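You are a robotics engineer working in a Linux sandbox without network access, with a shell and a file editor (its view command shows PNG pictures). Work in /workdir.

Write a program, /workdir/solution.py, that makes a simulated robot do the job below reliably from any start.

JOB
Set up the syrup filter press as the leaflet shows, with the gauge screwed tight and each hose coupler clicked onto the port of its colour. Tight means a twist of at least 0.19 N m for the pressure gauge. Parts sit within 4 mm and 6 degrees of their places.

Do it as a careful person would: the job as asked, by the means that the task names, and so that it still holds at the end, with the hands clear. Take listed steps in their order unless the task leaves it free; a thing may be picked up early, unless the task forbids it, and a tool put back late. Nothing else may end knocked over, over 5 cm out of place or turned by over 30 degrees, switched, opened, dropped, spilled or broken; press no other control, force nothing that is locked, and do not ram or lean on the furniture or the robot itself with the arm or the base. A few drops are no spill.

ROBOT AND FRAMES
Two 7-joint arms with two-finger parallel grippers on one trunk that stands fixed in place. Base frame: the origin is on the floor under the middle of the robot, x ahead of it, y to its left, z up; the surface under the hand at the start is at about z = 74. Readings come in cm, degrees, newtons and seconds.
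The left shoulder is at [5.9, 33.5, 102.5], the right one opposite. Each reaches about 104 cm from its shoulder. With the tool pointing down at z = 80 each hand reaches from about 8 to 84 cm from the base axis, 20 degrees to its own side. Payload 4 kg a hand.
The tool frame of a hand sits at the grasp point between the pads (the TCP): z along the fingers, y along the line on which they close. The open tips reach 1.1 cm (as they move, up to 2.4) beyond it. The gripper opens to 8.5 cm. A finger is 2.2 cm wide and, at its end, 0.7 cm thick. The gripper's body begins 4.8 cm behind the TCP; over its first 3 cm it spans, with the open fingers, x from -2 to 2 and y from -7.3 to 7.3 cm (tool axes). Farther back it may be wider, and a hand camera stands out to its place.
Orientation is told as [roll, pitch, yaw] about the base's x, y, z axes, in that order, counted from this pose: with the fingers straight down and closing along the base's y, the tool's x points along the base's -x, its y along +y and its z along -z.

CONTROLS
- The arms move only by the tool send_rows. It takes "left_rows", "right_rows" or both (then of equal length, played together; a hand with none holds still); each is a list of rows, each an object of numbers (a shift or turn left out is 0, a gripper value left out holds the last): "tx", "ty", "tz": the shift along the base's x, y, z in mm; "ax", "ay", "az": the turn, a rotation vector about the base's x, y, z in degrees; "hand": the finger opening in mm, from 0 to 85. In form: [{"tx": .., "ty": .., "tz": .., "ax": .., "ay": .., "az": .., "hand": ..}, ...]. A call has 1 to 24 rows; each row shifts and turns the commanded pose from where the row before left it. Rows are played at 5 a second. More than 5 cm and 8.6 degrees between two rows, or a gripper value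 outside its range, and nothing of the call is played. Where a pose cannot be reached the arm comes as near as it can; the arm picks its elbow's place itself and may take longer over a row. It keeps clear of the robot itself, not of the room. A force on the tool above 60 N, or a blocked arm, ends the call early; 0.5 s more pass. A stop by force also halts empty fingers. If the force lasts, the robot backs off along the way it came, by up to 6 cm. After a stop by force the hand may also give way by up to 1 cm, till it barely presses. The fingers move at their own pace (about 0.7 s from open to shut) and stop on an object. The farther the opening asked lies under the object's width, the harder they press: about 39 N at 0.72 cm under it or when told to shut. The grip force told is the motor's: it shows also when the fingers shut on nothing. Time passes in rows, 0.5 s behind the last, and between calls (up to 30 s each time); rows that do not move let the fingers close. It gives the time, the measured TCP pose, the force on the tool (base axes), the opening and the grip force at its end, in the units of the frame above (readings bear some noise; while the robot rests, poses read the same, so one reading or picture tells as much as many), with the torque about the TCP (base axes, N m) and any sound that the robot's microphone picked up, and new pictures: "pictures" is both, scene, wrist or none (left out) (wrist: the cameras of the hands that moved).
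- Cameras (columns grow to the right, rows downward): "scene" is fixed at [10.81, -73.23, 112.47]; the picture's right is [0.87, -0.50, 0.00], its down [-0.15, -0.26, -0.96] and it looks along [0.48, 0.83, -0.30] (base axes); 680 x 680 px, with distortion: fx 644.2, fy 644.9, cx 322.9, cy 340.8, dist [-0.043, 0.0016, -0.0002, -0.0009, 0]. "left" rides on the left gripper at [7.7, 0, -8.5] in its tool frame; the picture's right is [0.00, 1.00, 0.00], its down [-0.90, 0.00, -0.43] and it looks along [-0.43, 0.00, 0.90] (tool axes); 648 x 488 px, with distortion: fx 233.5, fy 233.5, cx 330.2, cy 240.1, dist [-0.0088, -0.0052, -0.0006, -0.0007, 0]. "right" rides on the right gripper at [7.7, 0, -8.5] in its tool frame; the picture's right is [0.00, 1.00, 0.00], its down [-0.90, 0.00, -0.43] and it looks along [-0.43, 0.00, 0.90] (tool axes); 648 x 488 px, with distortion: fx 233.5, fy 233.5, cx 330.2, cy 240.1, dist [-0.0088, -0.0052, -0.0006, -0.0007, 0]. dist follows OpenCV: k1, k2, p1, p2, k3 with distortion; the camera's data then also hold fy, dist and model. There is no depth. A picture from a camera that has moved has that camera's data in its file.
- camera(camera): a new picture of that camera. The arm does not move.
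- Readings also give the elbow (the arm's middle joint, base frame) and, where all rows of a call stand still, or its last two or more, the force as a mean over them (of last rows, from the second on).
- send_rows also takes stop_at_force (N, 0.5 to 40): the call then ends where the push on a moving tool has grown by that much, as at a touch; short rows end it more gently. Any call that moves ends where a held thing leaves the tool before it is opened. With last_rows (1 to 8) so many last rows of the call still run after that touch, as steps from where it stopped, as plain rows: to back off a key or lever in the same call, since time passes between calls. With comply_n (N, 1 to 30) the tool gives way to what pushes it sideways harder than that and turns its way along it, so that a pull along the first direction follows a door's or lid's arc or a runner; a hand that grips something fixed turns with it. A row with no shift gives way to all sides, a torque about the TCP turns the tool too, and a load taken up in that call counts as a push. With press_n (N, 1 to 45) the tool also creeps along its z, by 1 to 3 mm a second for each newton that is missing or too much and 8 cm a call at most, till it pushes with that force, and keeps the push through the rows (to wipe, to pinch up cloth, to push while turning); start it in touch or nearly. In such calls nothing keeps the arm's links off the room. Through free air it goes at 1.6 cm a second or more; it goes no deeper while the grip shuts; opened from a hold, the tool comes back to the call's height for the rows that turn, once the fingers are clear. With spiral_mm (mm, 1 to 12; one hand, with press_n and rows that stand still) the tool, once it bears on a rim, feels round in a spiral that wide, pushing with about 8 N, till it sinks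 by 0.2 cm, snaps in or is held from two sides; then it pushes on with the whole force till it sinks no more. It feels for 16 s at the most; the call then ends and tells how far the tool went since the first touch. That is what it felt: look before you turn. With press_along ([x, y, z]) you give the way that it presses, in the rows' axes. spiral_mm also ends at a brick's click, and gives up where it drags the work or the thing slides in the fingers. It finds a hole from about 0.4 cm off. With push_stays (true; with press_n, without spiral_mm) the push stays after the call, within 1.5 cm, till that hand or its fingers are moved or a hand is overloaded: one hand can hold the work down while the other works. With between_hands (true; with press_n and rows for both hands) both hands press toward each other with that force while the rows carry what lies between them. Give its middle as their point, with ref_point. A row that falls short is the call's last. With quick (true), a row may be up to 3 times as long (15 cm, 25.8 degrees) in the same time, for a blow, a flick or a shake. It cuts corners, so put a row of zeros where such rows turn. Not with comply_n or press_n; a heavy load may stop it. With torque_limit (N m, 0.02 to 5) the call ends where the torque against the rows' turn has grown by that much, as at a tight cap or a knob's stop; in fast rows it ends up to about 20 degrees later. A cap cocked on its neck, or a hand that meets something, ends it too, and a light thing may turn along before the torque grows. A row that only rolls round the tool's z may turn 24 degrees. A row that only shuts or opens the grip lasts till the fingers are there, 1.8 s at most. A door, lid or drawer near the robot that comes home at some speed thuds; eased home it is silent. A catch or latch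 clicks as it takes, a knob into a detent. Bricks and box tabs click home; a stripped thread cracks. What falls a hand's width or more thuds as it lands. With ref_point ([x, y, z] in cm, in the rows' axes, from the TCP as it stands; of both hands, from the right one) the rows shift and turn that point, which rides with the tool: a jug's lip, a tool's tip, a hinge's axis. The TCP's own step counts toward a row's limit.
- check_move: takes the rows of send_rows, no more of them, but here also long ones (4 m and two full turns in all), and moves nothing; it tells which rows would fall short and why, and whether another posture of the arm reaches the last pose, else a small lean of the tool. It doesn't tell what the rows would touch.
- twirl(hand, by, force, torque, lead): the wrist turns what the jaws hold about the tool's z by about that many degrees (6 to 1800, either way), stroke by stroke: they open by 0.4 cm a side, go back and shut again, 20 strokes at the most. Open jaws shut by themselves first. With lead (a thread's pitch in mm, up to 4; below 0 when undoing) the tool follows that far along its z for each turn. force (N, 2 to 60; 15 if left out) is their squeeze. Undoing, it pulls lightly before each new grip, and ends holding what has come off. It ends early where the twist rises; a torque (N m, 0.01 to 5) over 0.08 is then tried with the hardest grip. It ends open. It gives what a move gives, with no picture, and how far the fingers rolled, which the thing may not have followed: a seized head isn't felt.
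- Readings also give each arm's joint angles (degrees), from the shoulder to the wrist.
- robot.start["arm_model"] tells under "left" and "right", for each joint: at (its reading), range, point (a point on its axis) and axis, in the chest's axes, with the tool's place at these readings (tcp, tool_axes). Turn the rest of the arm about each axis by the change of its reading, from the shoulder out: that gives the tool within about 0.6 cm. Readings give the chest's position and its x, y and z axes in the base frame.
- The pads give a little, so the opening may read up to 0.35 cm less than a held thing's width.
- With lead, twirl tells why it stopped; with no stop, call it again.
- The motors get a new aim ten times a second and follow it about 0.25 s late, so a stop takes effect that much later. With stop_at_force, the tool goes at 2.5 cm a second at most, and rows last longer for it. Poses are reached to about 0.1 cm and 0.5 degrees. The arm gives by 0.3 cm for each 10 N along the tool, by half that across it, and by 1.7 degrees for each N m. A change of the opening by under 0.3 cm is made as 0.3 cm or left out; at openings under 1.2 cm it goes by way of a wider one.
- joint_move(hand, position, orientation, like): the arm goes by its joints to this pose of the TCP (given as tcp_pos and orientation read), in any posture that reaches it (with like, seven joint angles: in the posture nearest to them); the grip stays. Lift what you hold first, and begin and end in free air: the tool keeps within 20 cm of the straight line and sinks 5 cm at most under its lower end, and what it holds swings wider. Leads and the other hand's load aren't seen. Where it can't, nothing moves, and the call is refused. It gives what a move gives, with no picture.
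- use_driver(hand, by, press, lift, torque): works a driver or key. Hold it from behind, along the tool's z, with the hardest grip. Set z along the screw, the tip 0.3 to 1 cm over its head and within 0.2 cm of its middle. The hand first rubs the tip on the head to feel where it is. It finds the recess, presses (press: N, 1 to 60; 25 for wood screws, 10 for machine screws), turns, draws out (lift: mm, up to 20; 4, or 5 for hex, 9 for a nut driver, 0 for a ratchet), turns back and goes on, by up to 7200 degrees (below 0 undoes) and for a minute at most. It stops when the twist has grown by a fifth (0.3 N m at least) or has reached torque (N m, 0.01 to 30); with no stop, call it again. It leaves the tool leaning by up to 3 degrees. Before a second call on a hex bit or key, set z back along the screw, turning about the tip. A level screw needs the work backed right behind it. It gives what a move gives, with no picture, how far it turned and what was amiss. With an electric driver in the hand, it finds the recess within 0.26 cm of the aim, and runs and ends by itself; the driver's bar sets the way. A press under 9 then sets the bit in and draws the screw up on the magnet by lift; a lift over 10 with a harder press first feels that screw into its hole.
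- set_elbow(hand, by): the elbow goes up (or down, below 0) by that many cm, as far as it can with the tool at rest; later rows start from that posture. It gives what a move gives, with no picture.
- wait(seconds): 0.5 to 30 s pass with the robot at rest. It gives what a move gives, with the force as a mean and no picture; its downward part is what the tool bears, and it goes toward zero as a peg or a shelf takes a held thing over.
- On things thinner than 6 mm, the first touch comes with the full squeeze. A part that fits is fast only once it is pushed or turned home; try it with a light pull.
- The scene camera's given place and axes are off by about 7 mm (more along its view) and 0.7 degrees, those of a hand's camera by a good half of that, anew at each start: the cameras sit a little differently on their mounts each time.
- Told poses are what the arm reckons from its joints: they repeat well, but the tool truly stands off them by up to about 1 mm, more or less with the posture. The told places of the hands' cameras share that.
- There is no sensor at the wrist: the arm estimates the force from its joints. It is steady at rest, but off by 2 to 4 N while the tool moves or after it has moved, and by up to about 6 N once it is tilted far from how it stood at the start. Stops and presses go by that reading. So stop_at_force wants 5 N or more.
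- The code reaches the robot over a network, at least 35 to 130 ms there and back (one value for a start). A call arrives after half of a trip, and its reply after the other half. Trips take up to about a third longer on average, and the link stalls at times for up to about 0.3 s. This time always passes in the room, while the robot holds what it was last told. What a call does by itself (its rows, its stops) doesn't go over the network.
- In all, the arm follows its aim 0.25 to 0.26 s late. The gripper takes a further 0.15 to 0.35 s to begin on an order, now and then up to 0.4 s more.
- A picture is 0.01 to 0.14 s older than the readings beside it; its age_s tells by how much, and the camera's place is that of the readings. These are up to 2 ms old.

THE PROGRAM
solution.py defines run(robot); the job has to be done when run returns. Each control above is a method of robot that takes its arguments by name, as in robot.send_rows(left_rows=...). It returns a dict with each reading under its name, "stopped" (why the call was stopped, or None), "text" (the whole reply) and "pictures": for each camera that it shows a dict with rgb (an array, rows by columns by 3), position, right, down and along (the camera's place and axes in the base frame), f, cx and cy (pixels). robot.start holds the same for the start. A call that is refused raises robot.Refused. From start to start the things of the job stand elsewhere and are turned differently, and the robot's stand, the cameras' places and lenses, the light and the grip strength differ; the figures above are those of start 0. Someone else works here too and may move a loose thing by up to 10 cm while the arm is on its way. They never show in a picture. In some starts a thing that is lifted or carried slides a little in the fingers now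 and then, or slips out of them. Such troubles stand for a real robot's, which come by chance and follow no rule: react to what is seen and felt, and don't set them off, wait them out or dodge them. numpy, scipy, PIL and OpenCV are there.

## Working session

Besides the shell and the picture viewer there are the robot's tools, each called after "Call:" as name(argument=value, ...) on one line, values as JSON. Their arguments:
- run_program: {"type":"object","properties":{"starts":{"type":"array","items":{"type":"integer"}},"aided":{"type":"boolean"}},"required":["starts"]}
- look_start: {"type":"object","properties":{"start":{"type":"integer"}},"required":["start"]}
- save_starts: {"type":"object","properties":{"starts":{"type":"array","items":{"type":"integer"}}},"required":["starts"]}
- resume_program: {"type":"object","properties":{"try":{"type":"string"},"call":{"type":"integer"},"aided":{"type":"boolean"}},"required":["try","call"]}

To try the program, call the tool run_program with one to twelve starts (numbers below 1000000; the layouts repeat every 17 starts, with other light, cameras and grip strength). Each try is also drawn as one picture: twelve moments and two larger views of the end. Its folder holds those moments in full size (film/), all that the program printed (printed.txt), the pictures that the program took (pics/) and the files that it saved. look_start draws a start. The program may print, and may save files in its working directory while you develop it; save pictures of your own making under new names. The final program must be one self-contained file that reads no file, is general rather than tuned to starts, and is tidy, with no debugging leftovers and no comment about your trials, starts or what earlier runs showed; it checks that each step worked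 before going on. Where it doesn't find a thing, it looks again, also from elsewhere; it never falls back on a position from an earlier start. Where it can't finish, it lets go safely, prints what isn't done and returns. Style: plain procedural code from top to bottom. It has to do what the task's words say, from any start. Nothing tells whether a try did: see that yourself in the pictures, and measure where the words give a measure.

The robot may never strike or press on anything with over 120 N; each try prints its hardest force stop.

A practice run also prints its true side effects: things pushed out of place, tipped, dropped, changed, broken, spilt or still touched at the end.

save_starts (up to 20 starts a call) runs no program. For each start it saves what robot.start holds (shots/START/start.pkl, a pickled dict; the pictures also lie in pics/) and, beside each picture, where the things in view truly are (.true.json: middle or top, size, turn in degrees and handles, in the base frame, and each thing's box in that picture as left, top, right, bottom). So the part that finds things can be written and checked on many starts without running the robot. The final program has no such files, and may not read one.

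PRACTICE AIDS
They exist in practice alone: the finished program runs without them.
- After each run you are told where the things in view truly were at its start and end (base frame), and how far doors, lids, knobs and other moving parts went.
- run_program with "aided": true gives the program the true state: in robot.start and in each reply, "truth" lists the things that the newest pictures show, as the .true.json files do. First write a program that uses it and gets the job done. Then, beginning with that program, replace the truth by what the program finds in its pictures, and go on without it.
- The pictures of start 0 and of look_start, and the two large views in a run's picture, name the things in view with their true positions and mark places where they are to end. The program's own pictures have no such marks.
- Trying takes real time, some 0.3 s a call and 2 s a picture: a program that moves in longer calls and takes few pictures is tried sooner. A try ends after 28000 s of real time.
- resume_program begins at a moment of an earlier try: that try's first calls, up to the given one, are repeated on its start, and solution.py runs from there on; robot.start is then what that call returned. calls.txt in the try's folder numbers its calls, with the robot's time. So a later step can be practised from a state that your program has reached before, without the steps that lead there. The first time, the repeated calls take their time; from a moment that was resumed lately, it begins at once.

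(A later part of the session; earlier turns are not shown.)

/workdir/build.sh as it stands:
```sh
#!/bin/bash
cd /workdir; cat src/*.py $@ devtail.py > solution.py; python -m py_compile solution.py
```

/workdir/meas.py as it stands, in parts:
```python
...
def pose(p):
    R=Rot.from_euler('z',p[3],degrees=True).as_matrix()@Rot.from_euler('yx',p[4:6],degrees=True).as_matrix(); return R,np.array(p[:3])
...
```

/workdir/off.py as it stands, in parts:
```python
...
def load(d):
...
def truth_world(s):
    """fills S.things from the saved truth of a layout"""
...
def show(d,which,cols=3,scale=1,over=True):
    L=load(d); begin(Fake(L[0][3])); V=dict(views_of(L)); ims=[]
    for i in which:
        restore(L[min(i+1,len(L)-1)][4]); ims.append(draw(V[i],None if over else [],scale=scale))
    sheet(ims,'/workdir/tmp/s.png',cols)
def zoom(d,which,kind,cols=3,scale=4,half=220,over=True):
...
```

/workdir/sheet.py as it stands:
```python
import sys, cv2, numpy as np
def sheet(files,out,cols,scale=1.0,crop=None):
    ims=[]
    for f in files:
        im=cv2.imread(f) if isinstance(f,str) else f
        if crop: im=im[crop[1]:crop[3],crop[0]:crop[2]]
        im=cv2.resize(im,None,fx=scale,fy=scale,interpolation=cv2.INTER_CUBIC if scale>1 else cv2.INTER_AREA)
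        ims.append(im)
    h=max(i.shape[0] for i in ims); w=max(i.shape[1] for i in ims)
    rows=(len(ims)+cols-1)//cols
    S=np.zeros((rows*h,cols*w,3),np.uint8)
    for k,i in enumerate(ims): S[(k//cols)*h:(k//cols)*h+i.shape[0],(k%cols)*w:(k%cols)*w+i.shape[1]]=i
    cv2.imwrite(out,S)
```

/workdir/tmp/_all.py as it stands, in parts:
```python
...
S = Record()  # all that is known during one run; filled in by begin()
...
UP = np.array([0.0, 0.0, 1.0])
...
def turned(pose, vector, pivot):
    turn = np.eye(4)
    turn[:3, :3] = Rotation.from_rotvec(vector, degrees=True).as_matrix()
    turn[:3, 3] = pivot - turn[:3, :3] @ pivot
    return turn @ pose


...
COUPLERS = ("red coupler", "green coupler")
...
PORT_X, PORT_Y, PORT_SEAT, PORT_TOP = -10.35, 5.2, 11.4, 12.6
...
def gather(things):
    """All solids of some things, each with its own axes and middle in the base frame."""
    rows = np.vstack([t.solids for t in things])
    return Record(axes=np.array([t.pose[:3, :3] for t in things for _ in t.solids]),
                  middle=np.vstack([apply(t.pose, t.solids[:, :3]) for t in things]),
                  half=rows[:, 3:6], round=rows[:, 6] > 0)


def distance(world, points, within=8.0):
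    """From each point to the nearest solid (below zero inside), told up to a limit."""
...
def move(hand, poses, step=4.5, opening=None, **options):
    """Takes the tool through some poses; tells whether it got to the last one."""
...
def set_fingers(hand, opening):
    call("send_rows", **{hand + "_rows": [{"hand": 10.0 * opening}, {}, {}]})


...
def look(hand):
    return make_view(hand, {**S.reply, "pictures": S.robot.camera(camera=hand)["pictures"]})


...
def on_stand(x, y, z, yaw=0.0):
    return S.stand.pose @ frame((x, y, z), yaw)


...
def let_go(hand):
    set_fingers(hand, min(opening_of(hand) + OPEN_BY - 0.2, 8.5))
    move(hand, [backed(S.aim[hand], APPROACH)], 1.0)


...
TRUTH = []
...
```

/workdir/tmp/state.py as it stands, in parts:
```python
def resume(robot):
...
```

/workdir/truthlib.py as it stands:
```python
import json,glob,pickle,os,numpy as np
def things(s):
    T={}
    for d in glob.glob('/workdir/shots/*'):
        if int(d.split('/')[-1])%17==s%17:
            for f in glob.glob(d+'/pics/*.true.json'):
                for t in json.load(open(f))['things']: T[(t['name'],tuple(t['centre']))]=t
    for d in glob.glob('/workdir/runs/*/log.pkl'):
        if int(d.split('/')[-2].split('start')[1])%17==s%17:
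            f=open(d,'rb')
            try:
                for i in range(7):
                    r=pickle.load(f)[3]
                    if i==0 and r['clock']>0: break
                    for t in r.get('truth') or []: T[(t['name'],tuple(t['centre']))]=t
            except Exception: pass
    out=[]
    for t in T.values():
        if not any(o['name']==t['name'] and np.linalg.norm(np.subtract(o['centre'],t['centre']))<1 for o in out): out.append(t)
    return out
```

```bash
cd /workdir && grep -v "w 5\.[12]" runs/011_start0/printed.txt | grep -v "send_ l  " | sed 's/ q \[[^]]*\]//; s/(\[54.9, 4.0, 87.5\], -85.0, 0, \[74.0, 100.9\]), //' | cut -c1-260 | head -100
```

```text
PLAN gauge rW30:0.8
   #4 399.1 send_ r  [34.58, -12.09, 95.06] [7.6, 13.5, -149.9] F [-1.1, -0.2, 0.2] T [-0.14, -0.1, 0.06] w 5.3
   #5 402.8 send_ r  [37.13, 14.04, 81.17] [0.2, 30.3, -179.9] F [-1.3, -0.7, 0.5] T [0.04, -0.14, 0.28] w 5.3
   #6 camera right
track gauge [39.89 14.18 75.54 -0.   -0.   -3.  ] edge 0.65 col 1.0 err [-0.11  0.08  0.04] true yaw -29.0 tilt 0
   #7 405.9 send_ r {'stop_at_force': 10} [39.57, 14.23, 77.0] [0.0, 30.0, 177.1] F [-1.0, 0.8, 0.1] T [-0.02, -0.01, -0.04] w 5.3
   #8 407.7 send_ r  [39.55, 14.23, 77.02] [0.0, 30.0, 177.1] F [-1.0, 0.9, 0.1] T [-0.04, 0.02, -0.04] w 4.13
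   #9 409.8 send_ r  [39.57, 14.19, 83.03] [0.0, 30.0, 177.1] F [0.1, -1.1, -3.0] T [0.08, -0.27, 0.15] w 4.13
   #11 414.2 send_ r  [53.76, 14.26, 106.04] [0.0, 30.2, -159.8] F [1.2, -0.8, -1.9] T [-0.02, 0.09, 0.0] w 4.13
   #12 camera right
held moved [ 0.11 -0.05 -0.02] [-0.05 -0.73 -0.02]
held gauge [ 54.18  14.44 104.63  -0.24   0.48  20.09] edge 0.68 col 1.0 err [-0.02  0.04  0.03] true yaw -6.0 tilt 0
stand stand [ 54.96   3.95  87.5    0.    -0.   -84.71] edge 0.65 col 0.85 err [ 0.06 -0.05 -0.  ] true yaw -85.0 tilt 0
   #13 416.3 send_ r  [53.74, 13.86, 106.05] [-0.2, 30.5, -129.6] F [0.8, -0.9, -2.3] T [0.02, 0.0, 0.06] w 4.13
   #14 419.6 send_ r {'stop_at_force': 6} [53.76, 13.91, 104.42] [-0.2, 30.5, -129.7] F [-0.1, -0.5, -1.3] T [-0.01, -0.12, -0.15] w 4.13
   #15 422.5 send_ r {'stop_at_force': 6} [53.73, 13.85, 103.7] [-0.1, 30.5, -129.6] F [-1.0, -0.4, 0.4] T [-0.02, -0.18, -0.02] w 4.13 stopped in row 11 (right hand): the force on the tool changed by as much as was asked; the commanded pose now lies on the ro
   #16 camera right
touch [([54.0, 14.2, 102.2], 24.0, 0, [100.7, 103.8])]
   #17 425.9 send_ r {'torque_limit': 0.4, 'press_n': 6} [53.56, 14.27, 103.65] [-0.2, 30.8, 170.4] F [0.0, 0.6, 4.7] T [-0.34, 0.14, -0.03] w 4.13
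   #18 camera right
stroke 0 [([54.0, 14.2, 102.2], -36.0, 0, [100.6, 103.7])]
   #21 433.4 send_ r  [53.75, 13.88, 103.23] [0.1, 30.4, -129.7] F [1.2, 3.0, -1.2] T [-0.39, -0.05, -0.09] w 4.17
   #22 437.4 send_ r {'torque_limit': 0.4} [53.6, 14.18, 103.25] [0.0, 30.4, -177.6] F [1.5, -0.8, -0.1] T [-0.06, 0.06, 0.06] w 4.17 stopped in row 10 (right hand): the torque grew by the amount asked; the commanded pose is now the measured one
   #23 camera right
stroke 1 [([54.0, 14.2, 102.2], -84.0, 0, [100.6, 103.7])]
   #26 444.6 send_ r  [53.71, 13.85, 103.64] [0.0, 30.3, -129.5] F [0.6, 1.1, -2.9] T [0.1, 0.02, 0.01] w 4.13
   #27 447.8 send_ r {'torque_limit': 0.4} [53.56, 14.28, 103.59] [-0.1, 30.4, 170.6] F [0.9, -1.4, -0.5] T [0.09, -0.21, 0.25] w 4.13
   #28 camera right
stroke 2 [([54.0, 14.2, 102.1], -144.0, 0, [100.6, 103.7])]
   #31 454.7 send_ r  [53.73, 13.86, 103.57] [-0.2, 30.7, -129.5] F [0.4, 0.9, -2.8] T [-0.21, 0.03, -0.11] w 4.17
   #32 459.2 send_ r {'torque_limit': 0.4} [53.57, 14.2, 103.56] [-0.3, 30.7, 179.9] F [2.5, -1.1, 1.1] T [-0.05, 0.34, 0.03] w 4.17 stopped in row 12 (right hand): the torque grew by the amount asked; the commanded pose is now the measured one
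   #33 camera right
stroke 3 [([54.0, 14.2, 102.1], 166.0, 0, [100.6, 103.7])]
   #36 466.5 send_ r  [53.7, 13.84, 103.62] [0.1, 30.5, -129.7] F [0.4, 1.4, 0.5] T [-0.22, -0.02, -0.01] w 4.17
   #37 469.8 send_ r {'torque_limit': 0.4} [53.53, 14.28, 103.6] [0.0, 30.5, 170.7] F [0.1, -0.4, 1.4] T [0.0, -0.2, 0.2] w 4.17
   #40 476.7 send_ r  [53.71, 13.88, 103.59] [0.1, 30.4, -129.5] F [0.5, 1.6, 1.1] T [-0.25, 0.08, -0.3] w 4.17
   #41 480.5 send_ r {'torque_limit': 0.4} [53.56, 14.15, 103.56] [0.1, 30.4, -173.0] F [2.0, 1.5, -1.2] T [-0.1, -0.19, 0.02] w 4.17 stopped in row 10 (right hand): the torque grew by the amount asked; the commanded pose is now the measured one
   #42 camera right
stroke 5 [([54.0, 14.2, 102.1], 63.0, 0, [100.5, 103.6])]
   #45 487.8 send_ r  [53.77, 13.89, 103.54] [-0.2, 30.4, -129.7] F [-0.4, 0.8, -2.6] T [-0.13, -0.27, -0.24] w 4.17
   #46 492.6 send_ r {'torque_limit': 0.4} [53.63, 14.27, 103.51] [-0.3, 30.5, 170.0] F [2.9, -2.6, -1.9] T [0.23, -0.25, 0.1] w 4.17
   #49 499.5 send_ r  [53.76, 13.9, 103.46] [-0.1, 30.5, -129.8] F [-0.1, 0.3, -2.8] T [-0.08, -0.13, 0.05] w 4.17
   #50 502.8 send_ r {'torque_limit': 0.4} [53.63, 14.26, 103.43] [-0.2, 30.4, 170.3] F [3.4, -3.0, -1.1] T [0.33, -0.05, 0.26] w 4.17
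   #53 509.9 send_ r  [53.75, 13.87, 103.45] [-0.3, 30.5, -129.9] F [-1.9, 1.9, -2.8] T [-0.12, -0.1, 0.02] w 4.17
   #54 513.1 send_ r {'torque_limit': 0.4} [53.6, 14.29, 103.43] [-0.4, 30.5, 170.1] F [0.3, -2.2, -0.7] T [0.05, -0.22, 0.11] w 4.17
   #57 520.4 send_ r  [53.74, 13.85, 103.46] [-0.1, 30.4, -130.0] F [-1.6, 2.5, -2.1] T [-0.23, -0.06, -0.1] w 4.17
   #58 523.4 send_ r {'torque_limit': 0.4} [53.56, 14.19, 103.41] [-0.2, 30.5, 179.4] F [0.7, -1.8, -1.2] T [0.29, -0.04, 0.17] w 4.17 stopped in row 11 (right hand): the torque grew by the amount asked; the commanded pose is now the measured one
   #59 camera right
stroke 9 [([54.0, 14.2, 102.0], -169.0, 0, [100.4, 103.5])]
   #62 530.7 send_ r  [53.75, 13.89, 103.39] [-0.2, 30.4, -129.9] F [0.0, 1.0, -1.1] T [-0.22, 0.07, -0.11] w 4.17
   #63 534.7 send_ r {'torque_limit': 0.4} [53.61, 14.25, 103.38] [-0.3, 30.4, 171.2] F [1.2, -1.5, 0.0] T [0.06, -0.2, 0.23] w 4.17 stopped in row 13 (right hand): the torque grew by the amount asked; the commanded pose is now the measured one
   #64 camera right
stroke 10 [([54.0, 14.2, 102.0], 133.0, 0, [100.4, 103.5])]
   #67 541.6 send_ r  [53.74, 13.87, 103.37] [-0.3, 30.5, -129.8] F [-0.5, 0.1, -2.6] T [0.04, 0.02, -0.08] w 4.13
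   #68 545.2 send_ r {'torque_limit': 0.4} [53.6, 14.28, 103.33] [-0.3, 30.5, 170.2] F [1.4, -2.6, -0.5] T [0.17, -0.19, 0.13] w 4.13
   #71 552.1 send_ r  [53.71, 13.85, 103.31] [0.0, 30.4, -129.6] F [0.7, 0.7, -1.5] T [-0.22, -0.1, -0.18] w 4.17
   #72 556.6 send_ r {'torque_limit': 0.4} [53.58, 14.28, 103.29] [0.0, 30.6, 170.3] F [1.7, -2.5, -0.2] T [0.11, -0.14, -0.08] w 4.17
   #75 563.3 send_ r  [53.74, 13.86, 103.32] [-0.3, 30.4, -129.8] F [0.3, -0.1, -0.5] T [0.01, 0.0, 0.05] w 4.17
   #76 566.5 send_ r {'torque_limit': 0.4} [53.6, 14.27, 103.27] [-0.3, 30.5, 170.4] F [0.5, -1.2, -1.5] T [-0.13, -0.28, 0.01] w 4.17
   #79 573.5 send_ r  [53.73, 13.87, 103.28] [0.0, 30.5, -129.7] F [0.8, 0.4, -1.6] T [-0.06, 0.13, -0.12] w 4.13
   #80 575.4 send_ r {'torque_limit': 0.4} [53.63, 14.02, 103.27] [0.0, 30.6, -154.6] F [0.1, 0.0, -1.8] T [-0.05, -0.23, 0.17] w 4.13 stopped in row 6 (right hand): the torque grew by the amount asked; the commanded pose is now the measured one
   #81 camera right
stroke 14 [([54.0, 14.2, 101.9], -73.0, 0, [100.3, 103.4])]
   #84 583.0 send_ r  [53.72, 13.86, 103.21] [0.0, 30.4, -129.5] F [-0.1, -0.4, -3.1] T [0.1, -0.37, -0.18] w 4.17
   #85 585.4 send_ r {'torque_limit': 0.4} [53.58, 14.07, 103.21] [-0.1, 30.4, -161.1] F [1.4, -0.5, 0.1] T [0.04, 0.18, 0.24] w 4.17 stopped in row 7 (right hand): the torque grew by the amount asked; the commanded pose is now the measured one
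   #86 camera right
stroke 15 [([54.0, 14.2, 101.9], -105.0, 0, [100.3, 103.4])]
   #89 593.4 send_ r  [53.7, 13.84, 103.18] [-0.1, 30.8, -129.4] F [0.7, 2.1, -2.1] T [-0.11, -0.02, -0.03] w 4.17
   #90 596.6 send_ r {'torque_limit': 0.4} [53.56, 14.28, 103.15] [-0.1, 30.4, 170.4] F [-0.9, -0.4, -0.5] T [0.09, -0.3, 0.09] w 4.17
   #93 604.3 send_ r  [53.74, 13.86, 103.13] [-0.3, 30.6, -129.7] F [-0.1, 1.7, -1.1] T [-0.27, -0.1, -0.08] w 4.17
   #94 608.3 send_ r {'torque_limit': 0.4} [53.57, 14.26, 103.1] [-0.3, 30.5, 170.4] F [3.0, -1.6, -0.1] T [0.2, 0.04, 0.07] w 4.17
   #97 615.3 send_ r  [53.72, 13.85, 103.07] [-0.1, 30.5, -129.5] F [0.3, 0.5, -1.0] T [-0.13, 0.01, -0.1] w 4.17
   #98 618.9 send_ r {'torque_limit': 0.4} [53.58, 14.28, 103.05] [-0.2, 30.5, 170.1] F [4.0, -1.1, -0.8] T [-0.11, 0.07, -0.08] w 4.17
   #101 625.9 send_ r  [53.74, 13.85, 103.09] [0.1, 30.4, -129.6] F [2.1, 0.7, -1.0] T [-0.06, 0.24, -0.11] w 4.17
   #102 628.3 send_ r {'torque_limit': 0.4} [53.59, 14.08, 103.06] [0.0, 30.5, -165.5] F [-0.5, 0.1, -0.7] T [-0.04, -0.29, -0.09] w 4.17 stopped in row 8 (right hand): the torque grew by the amount asked; the commanded pose is now the measured one
   #103 camera right
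stroke 19 [([54.0, 14.2, 101.8], 39.0, 0, [100.2, 103.3])]
   #104 630.1 send_ r {'torque_limit': 0.3} [53.58, 14.1, 103.06] [0.0, 30.4, -167.9] F [-0.6, -0.3, -0.7] T [0.14, -0.16, 0.12] w 4.17 stopped in row 4 (right hand): the torque grew by the amount asked; the commanded pose is now the measured one
   #105 wait 1
[0.16, -0.16, 0.11]
   #106 camera right
more [([54.0, 14.2, 101.8], 36.0, 0, [100.2, 103.3])]
   #107 635.5 send_ r {'torque_limit': 0.3} [53.59, 14.17, 103.03] [0.0, 30.4, -174.4] F [-0.9, -0.7, -1.4] T [0.24, -0.23, 0.13] w 4.17 stopped in row 8 (right hand): the torque grew by the amount asked; the commanded pose is now the measured one
   #108 wait 1
[0.24, -0.22, 0.1]
   #109 camera right
more [([54.0, 14.2, 101.8], 30.0, 0, [100.2, 103.3])]
   #110 638.7 send_ r {'torque_limit': 0.3} [53.59, 14.18, 103.03] [0.0, 30.4, -175.6] F [-1.9, -1.7, -1.8] T [0.28, -0.35, 0.21] w 4.17 stopped in row 3 (right hand): the torque grew by the amount asked; the commanded pose is now the measured one
   #111 wait 1
[0.29, -0.35, 0.2]
   #112 camera right
more [([54.0, 14.2, 101.8], 29.0, 0, [100.2, 103.3])]
   #113 641.7 send_ r {'torque_limit': 0.3} [53.59, 14.18, 103.03] [0.0, 30.4, -176.3] F [-1.2, -0.8, -2.3] T [0.25, -0.38, -0.04] w 4.17 stopped in row 3 (right hand): the torque grew by the amount asked; the commanded pose is now the measured one
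   #114 wait 1
[0.26, -0.35, -0.08]
   #115 camera right
more [([54.0, 14.2, 101.8], 28.0, 0, [100.2, 103.3])]
   #116 644.7 send_ r {'torque_limit': 0.3} [53.59, 14.19, 103.03] [0.0, 30.4, -177.1] F [-1.5, -0.2, -2.8] T [0.28, -0.55, -0.09] w 4.17 stopped in row 3 (right hand): the torque grew by the amount asked; the commanded pose is now the measured one
   #117 wait 1
[0.3, -0.52, -0.15]
```

```bash
cd /workdir && grep -n "" runs/011_start0/calls.txt | sed -n '100,106p'; cp tmp/exp.py tmp/exp_gauge.py; cat > tmp/exp.py <<'E'
def g(hand, what):
    look(hand); print(what, [(t['centre'], t['yaw'], t['tilt'], t['foot_top_z']) for t in TRUTH if 'gauge' in t['name'] or 'stand' in t['name']])
def run(robot):
    resume(robot)
    hand = 'right'
    axis = on_stand(PORT_X, 0, 0)[:3, 3]
    for n in range(24):
        move(hand, [turned(S.aim[hand], -t * UP, axis) for t in np.linspace(1, 5, 3)])
        if n % 4 == 3: g(hand, f'more {5 * n + 5}')
        if n == 11:
            set_fingers(hand, 5.2); move(hand, [turned(S.aim[hand], t * UP, axis) for t in np.linspace(7, 70, 10)]); set_fingers(hand, 0)
    let_go(hand)
    g(hand, 'end')
E
./build.sh tmp/state.py tmp/exp.py
```

```text
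100:100 221.6 s send_rows
101:101 223.3 s send_rows
102:102 225.1 s send_rows
103:103 227.0 s send_rows
104:104 227.1 s camera
105:105 227.5 s check_move
106:106 231.5 s send_rows
```

Call:
resume_program(try="011_start0", call=281, aided=true)

```text
start 0: the program ran to its end; ended at 672 s after 36 calls; force stops 0; side effects: none; picture: runs/012_start0/film.png
truly, at the start (base frame, cm): filter press stand middle [54.9, 4.0, 87.5], turned -85.0 degrees; filter frame middle [48.2, 39.8, 80.6], turned -62.0 degrees; waffle plate middle [56.5, -16.6, 81.3], turned -82.0 degrees; filter frame middle [50.6, 35.4, 80.6], turned -62.0 degrees; waffle plate middle [57.2, -21.6, 81.3], turned -82.0 degrees; filter frame middle [52.9, 30.9, 80.6], turned -62.0 degrees; waffle plate middle [57.9, -26.5, 81.3], turned -82.0 degrees; filter frame middle [55.3, 26.5, 80.6], turned -62.0 degrees; end plate middle [45.8, 44.2, 81.3], turned -62.0 degrees; closing wedge middle [58.7, -31.5, 82.0], turned -82.0 degrees; pressure gauge middle [40.0, 14.1, 75.5], turned -29.0 degrees; hose coupler middle [39.5, 0.8, 75.1], turned 104.0 degrees; hose coupler middle [45.7, -26.5, 75.1], turned -92.0 degrees; press leaflet middle [74.6, 5.9, 95.3], turned -87.0 degrees; slotted holder middle [57.6, -24.0, 76.5], turned -82.0 degrees; slotted holder middle [50.6, 35.4, 76.5], turned -62.0 degrees
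truly, at the end (base frame, cm): filter press stand middle [54.9, 4.0, 87.5], turned -85.0 degrees; filter frame middle [55.4, -0.9, 81.8], turned -85.0 degrees; waffle plate middle [54.8, 7.0, 82.5], turned -85.0 degrees; filter frame middle [55.1, 2.2, 81.8], turned -85.0 degrees; waffle plate middle [55.0, 3.8, 82.5], turned -85.0 degrees; filter frame middle [54.8, 5.4, 81.8], turned -85.0 degrees; waffle plate middle [55.3, 0.6, 82.5], turned -85.0 degrees; filter frame middle [54.5, 8.6, 81.8], turned -85.0 degrees; end plate middle [55.6, -2.8, 82.5], turned -85.0 degrees; closing wedge middle [55.8, -4.9, 83.2], turned -85.0 degrees; pressure gauge middle [54.0, 14.2, 101.8], turned 24.0 degrees; hose coupler middle [39.5, 0.8, 75.1], turned 104.0 degrees; hose coupler middle [45.7, -26.5, 75.1], turned -92.0 degrees; press leaflet middle [74.6, 5.9, 95.3], turned -87.0 degrees; slotted holder middle [50.6, 35.4, 76.5], turned -62.0 degrees
```

```bash
cd /workdir && cat > pr <<'E'
#!/bin/bash
# pr run [grep-pattern]
sed 's/ q \[[^]]*\]//; s/; the commanded pose.*//; s/ (\(left\|right\) hand)//' /workdir/runs/$1*/printed.txt | grep -E "${2:-.}" | cut -c1-${3:-230}
E
chmod +x pr; ./pr 012
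```

```text
   #1 627.3 send_ r  [53.68, 13.89, 103.07] [0.1, 30.4, -134.6] F [2.4, 1.5, -0.2] T [-0.35, 0.35, -0.05] w 4.17
   #2 628.7 send_ r  [53.66, 13.91, 103.06] [0.1, 30.4, -139.4] F [1.0, 0.3, 0.3] T [-0.18, 0.26, -0.18] w 4.17
   #3 630.2 send_ r  [53.65, 13.93, 103.06] [0.1, 30.4, -144.6] F [0.6, 0.7, -0.4] T [-0.09, 0.1, -0.1] w 4.17
   #4 631.6 send_ r  [53.63, 13.96, 103.06] [0.1, 30.4, -149.2] F [1.2, 0.7, -1.1] T [-0.02, 0.08, -0.01] w 4.17
   #5 camera right
more 20 [([54.9, 4.0, 87.5], -85.0, 0, [74.0, 100.9]), ([54.0, 14.2, 101.8], 55.0, 0, [100.2, 103.3])]
   #6 633.2 send_ r  [53.61, 14.01, 103.06] [0.1, 30.4, -154.5] F [0.6, -0.3, -1.4] T [0.04, -0.05, 0.11] w 4.17
   #7 634.6 send_ r  [53.59, 14.04, 103.05] [0.0, 30.5, -159.2] F [1.2, 1.0, -1.2] T [-0.05, 0.08, 0.18] w 4.17
   #8 636.1 send_ r  [53.6, 14.1, 103.05] [0.0, 30.5, -164.1] F [-1.9, -1.8, -1.6] T [-0.02, 0.02, 0.12] w 4.17
   #9 637.6 send_ r  [53.59, 14.13, 103.05] [0.0, 30.5, -169.1] F [-1.0, -2.6, -1.2] T [-0.04, -0.08, 0.31] w 4.17
   #10 camera right
more 40 [([54.9, 4.0, 87.5], -85.0, 0, [74.0, 100.9]), ([54.0, 14.2, 101.8], 35.0, 0, [100.2, 103.3])]
   #11 639.2 send_ r  [53.59, 14.14, 103.04] [0.1, 30.4, -173.8] F [-0.1, -4.0, -0.7] T [0.07, 0.01, 0.4] w 4.17
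   #12 640.6 send_ r  [53.59, 14.18, 103.03] [0.0, 30.5, -179.1] F [-1.3, -3.8, -1.5] T [-0.09, -0.14, 0.34] w 4.17
   #13 642.1 send_ r  [53.68, 14.24, 103.04] [0.1, 30.4, 177.0] F [1.0, -5.2, -2.1] T [0.09, -0.14, 0.92] w 4.13
   #14 643.6 send_ r  [53.75, 14.24, 103.05] [0.2, 30.7, 172.2] F [1.2, -3.5, -2.3] T [0.09, -0.26, 0.87] w 4.17
   #15 camera right
more 60 [([54.9, 4.0, 87.5], -85.0, 0, [74.0, 100.9]), ([54.0, 14.2, 101.8], 24.0, 0, [100.2, 103.3])]
   #16 645.6 send_ r  [53.59, 14.36, 103.05] [0.0, 30.3, 170.5] F [-0.2, 0.2, -2.6] T [-0.27, -0.26, -0.08] w 5.19
   #17 648.5 send_ r  [53.86, 13.84, 103.07] [-0.1, 30.6, -119.6] F [0.5, -0.5, -2.1] T [0.17, -0.06, -0.03] w 5.19
   #18 650.2 send_ r  [53.81, 13.88, 103.08] [-0.1, 30.6, -119.6] F [0.7, -0.8, -2.1] T [0.2, -0.05, 0.0] w 4.17
   #19 651.6 send_ r  [53.82, 13.93, 103.08] [0.0, 30.7, -123.2] F [2.5, -1.2, -1.8] T [0.24, -0.07, 0.64] w 4.17
   #20 653.0 send_ r  [53.77, 13.9, 103.08] [0.1, 30.3, -128.2] F [1.2, -3.3, -2.0] T [0.05, -0.26, 0.61] w 4.13
   #21 654.5 send_ r  [53.78, 13.97, 103.09] [0.1, 30.8, -132.6] F [4.3, -1.0, -2.0] T [0.07, -0.15, 1.11] w 4.17
   #22 656.0 send_ r  [53.78, 13.99, 103.12] [0.0, 30.7, -138.4] F [4.1, -1.1, -2.0] T [0.23, -0.07, 0.82] w 4.17
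   #23 camera right
more 80 [([54.9, 4.0, 87.5], -85.0, 0, [74.0, 100.9]), ([54.0, 14.2, 101.8], 24.0, 0, [100.2, 103.3])]
   #24 657.6 send_ r  [53.73, 13.99, 103.07] [0.0, 30.6, -143.3] F [3.0, -1.3, -1.7] T [0.04, -0.08, 0.7] w 4.17
   #25 659.0 send_ r  [53.74, 14.03, 103.08] [0.0, 30.7, -147.9] F [2.4, -1.9, -1.9] T [-0.01, -0.15, 1.03] w 4.13
   #26 660.4 send_ r  [53.75, 14.06, 103.1] [-0.1, 30.7, -153.1] F [3.1, -2.3, -1.8] T [0.09, -0.23, 0.87] w 4.17
   #27 661.9 send_ r  [53.74, 14.09, 103.1] [0.1, 30.6, -158.4] F [3.3, -1.5, -0.8] T [0.1, -0.14, 0.63] w 4.17
   #28 camera right
more 100 [([54.9, 4.0, 87.5], -85.0, 0, [74.0, 100.9]), ([54.0, 14.2, 101.8], 24.0, 0, [100.2, 103.3])]
   #29 663.5 send_ r  [53.65, 14.1, 103.08] [0.1, 30.7, -163.6] F [1.1, -2.9, 0.1] T [-0.14, -0.03, 0.74] w 4.13
   #30 664.9 send_ r  [53.69, 14.13, 103.08] [0.1, 30.7, -167.8] F [0.2, -3.7, 0.4] T [-0.09, -0.07, 0.83] w 4.17
   #31 666.3 send_ r  [53.72, 14.16, 103.07] [0.0, 30.4, -173.3] F [1.7, -1.6, 0.2] T [-0.3, -0.05, 0.5] w 4.17
   #32 667.8 send_ r  [53.75, 14.19, 103.07] [0.1, 30.7, -178.7] F [2.0, -2.6, -0.7] T [-0.32, -0.07, 0.46] w 4.17
   #33 camera right
more 120 [([54.9, 4.0, 87.5], -85.0, 0, [74.0, 100.9]), ([54.0, 14.2, 101.8], 24.0, 0, [100.2, 103.3])]
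   #34 669.6 send_ r  [53.6, 14.32, 103.0] [-0.1, 30.7, -179.7] F [-0.8, 0.9, -2.2] T [-0.2, -0.45, -0.12] w 5.19
   #35 671.6 send_ r  [51.08, 14.39, 107.38] [-0.1, 30.7, -179.7] F [1.2, -0.6, -2.3] T [0.01, -0.11, 0.09] w 5.19
   #36 camera right
end [([54.9, 4.0, 87.5], -85.0, 0, [74.0, 100.9]), ([54.0, 14.2, 101.8], 24.0, 0, [100.2, 103.3])]
cpu 0 wall 69
                                                                                                                                                                                                                                      
```

```bash
cd /workdir
./py - <<'E'
from off import *
L=load('011_start0'); prev=None
for n,name,k,r,st in L:
    if 'right_wrist_torque' not in r: continue
    if prev and prev['right_grip_width']<4.5 and r['right_grip_width']>5: print(round(prev['right_wrist_torque'][2]-r['right_wrist_torque'][2],2),end=' ')
    prev=r
print(); print({k:v for k,v in L[8][3].items() if k not in('pictures','truth','text')})
E
./pr 009 "send_ r|PLAN|held" | tail -22
```

```text
0.0 -0.02 -0.09 0.1 -0.08 0.08 -0.03 -0.04 0.04 0.13 -0.04 0.08 -0.08 -0.14 0.14 -0.01 -0.04 0.11 0.04 0.05 -0.21 
{'stopped': None, 'clock': 407.7, 'left_tcp_pos': [31.97, 47.93, 110.02], 'left_orientation': [-0.1, -0.4, 120.3], 'left_ft_force': [-1.6, -0.6, 0.2], 'left_mean force': [-1.64, -0.54, 0.15], 'left_wrist_torque': [0.13, -0.26, 0.29], 'left_grip_width': 4.06, 'left_grip_force': 0.0, 'left_joint angles': [-57.4, -1.2, -26.7, 97.6, -0.2, 83.4, 90.4], 'left_elbow': [4.9, 32.31, 144.49], 'right_tcp_pos': [39.55, 14.23, 77.02], 'right_orientation': [0.0, 30.0, 177.1], 'right_ft_force': [-1.0, 0.9, 0.1], 'right_mean force': [-0.93, 0.83, 0.14], 'right_wrist_torque': [-0.04, 0.02, -0.04], 'right_grip_width': 4.13, 'right_grip_force':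 38.3, 'right_joint angles': [78.4, 51.3, 15.0, 93.1, 33.5, 31.7, -100.7], 'right_elbow': [13.2, -0.89, 128.7], "right joints allow a turn about the tool's z of": [110.0, -300.0], 'chest position': [0.01, 0.01, 102.5], 'chest axes': [[1.0, 0.0, 0.0], [0.0, 1.0, 0.0], [0.0, 0.0, 1.0]]}
   #2 394.5 send_ r  [32.01, -40.03, 110.04] [0.1, -0.1, -120.1] F [-0.4, 0.4, -1.0] T [-0.07, -0.26, 0.05] w 4.02
   #9 408.2 send_ r  [48.36, -14.14, 111.98] [0.1, 0.1, -179.9] F [-0.2, -0.1, -0.3] T [-0.06, 0.0, -0.08] w 8.5
PLAN red coupler rW60:1.1
   #12 415.0 send_ r  [39.09, 3.45, 81.21] [-0.2, -29.8, -77.6] F [-1.1, -0.2, -1.0] T [-0.15, -0.16, 0.12] w 3.51
   #14 418.5 send_ r {'stop_at_force': 10} [39.54, 0.92, 76.88] [-0.3, -29.9, -75.7] F [-0.6, 0.3, -0.3] T [-0.04, -0.04, 0.06] w 3.51
   #15 420.3 send_ r  [39.54, 0.94, 76.9] [-0.2, -29.9, -75.7] F [-0.3, 0.5, 0.0] T [-0.05, -0.04, 0.05] w 2.26
   #16 422.4 send_ r  [39.55, 0.92, 82.93] [-0.2, -29.9, -75.7] F [-2.5, -1.6, -1.4] T [0.15, -0.34, 0.33] w 2.26
   #18 426.0 send_ r  [39.11, 6.32, 91.03] [37.5, -5.2, -129.2] F [-1.5, -0.3, 0.2] T [-0.06, -0.01, 0.37] w 2.26
   #19 429.2 send_ r  [47.35, 14.5, 91.02] [0.0, 60.0, 155.4] F [-2.1, -0.1, -0.5] T [0.03, 0.02, 0.2] w 2.26
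held moved [-0.24 -0.01  0.22] [-0.15 -0.87 -0.32]
held red coupler [ 49.03  13.71  90.53   0.01   1.06 -24.75] like 0.32 err [ 0.13 -0.09 -0.37] true yaw 155.0 tilt 0
   #21 431.2 send_ r  [47.07, 14.44, 89.77] [-0.7, 61.0, 154.8] F [0.0, 1.0, -0.3] T [-0.04, 0.28, 0.09] w 2.26
   #23 436.3 send_ r {'stop_at_force': 6} [47.17, 14.48, 87.92] [-0.9, 61.2, 154.6] F [1.0, -0.1, 3.7] T [-0.14, 0.12, 0.35] w 2.26
   #25 438.7 send_ r {'press_n': 10} [47.17, 14.49, 87.9] [-1.3, 61.5, 154.2] F [0.8, 0.2, 10.0] T [-0.19, 0.05, 0.31] w 2.26
   #27 441.2 send_ r {'press_n': 20} [47.18, 14.51, 87.87] [-1.8, 62.1, 153.7] F [-1.1, -1.0, 20.1] T [-0.29, -0.13, 0.28] w 2.26
   #29 443.6 send_ r {'press_n': 30} [47.22, 14.46, 87.71] [-1.8, 62.6, 153.5] F [-3.6, -2.2, 30.9] T [-0.47, -0.22, 0.27] w 2.3 heard: snap
   #31 445.6 send_ r  [47.22, 14.46, 87.71] [-1.7, 62.7, 153.6] F [-0.3, 1.0, 0.2] T [-0.13, 0.19, 0.34] w 3.28
   #32 447.9 send_ r  [43.07, 16.24, 88.25] [-0.8, 61.3, 154.9] F [-0.8, 0.4, -0.3] T [-0.01, -0.03, 0.22] w 3.28
```

```bash
cd /workdir && cat > t_map.py <<'E'
from off import *
ims=[]
for s in range(17):
    truth_world(s); c=S.stand.pose[:3,3]
    X,Y=np.meshgrid(c[0]+np.arange(24,-26,-0.25),c[1]+np.arange(55,-55,-0.25),indexing='ij'); im=np.full((*X.shape,3),255,np.uint8)
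    for z,col in ((75.1,200),(78,160),(84.5,100),(87,20)):
        im[(distance(gather(S.things),np.c_[X.ravel(),Y.ravel(),np.full(X.size,z)])<0).reshape(X.shape)]=col
    for t in S.things:
        if t.kind in COUPLERS+('gauge',): im[(distance(gather([t]),np.c_[X.ravel(),Y.ravel(),np.full(X.size,75.3)])<0).reshape(X.shape)]={'r':(0,0,255),'g':(0,160,0)}[t.kind[0]] if t.kind!='gauge' else (255,0,0)
    cv2.putText(im,f'{s} {c[:2].round()}',(5,190),0,.6,(0,0,255),2); im[-1]=0; im[:,-1]=0; ims.append(im)
sheet(ims,'tmp/s.png',3)
E
./py t_map.py
```

```text
(no output)
```

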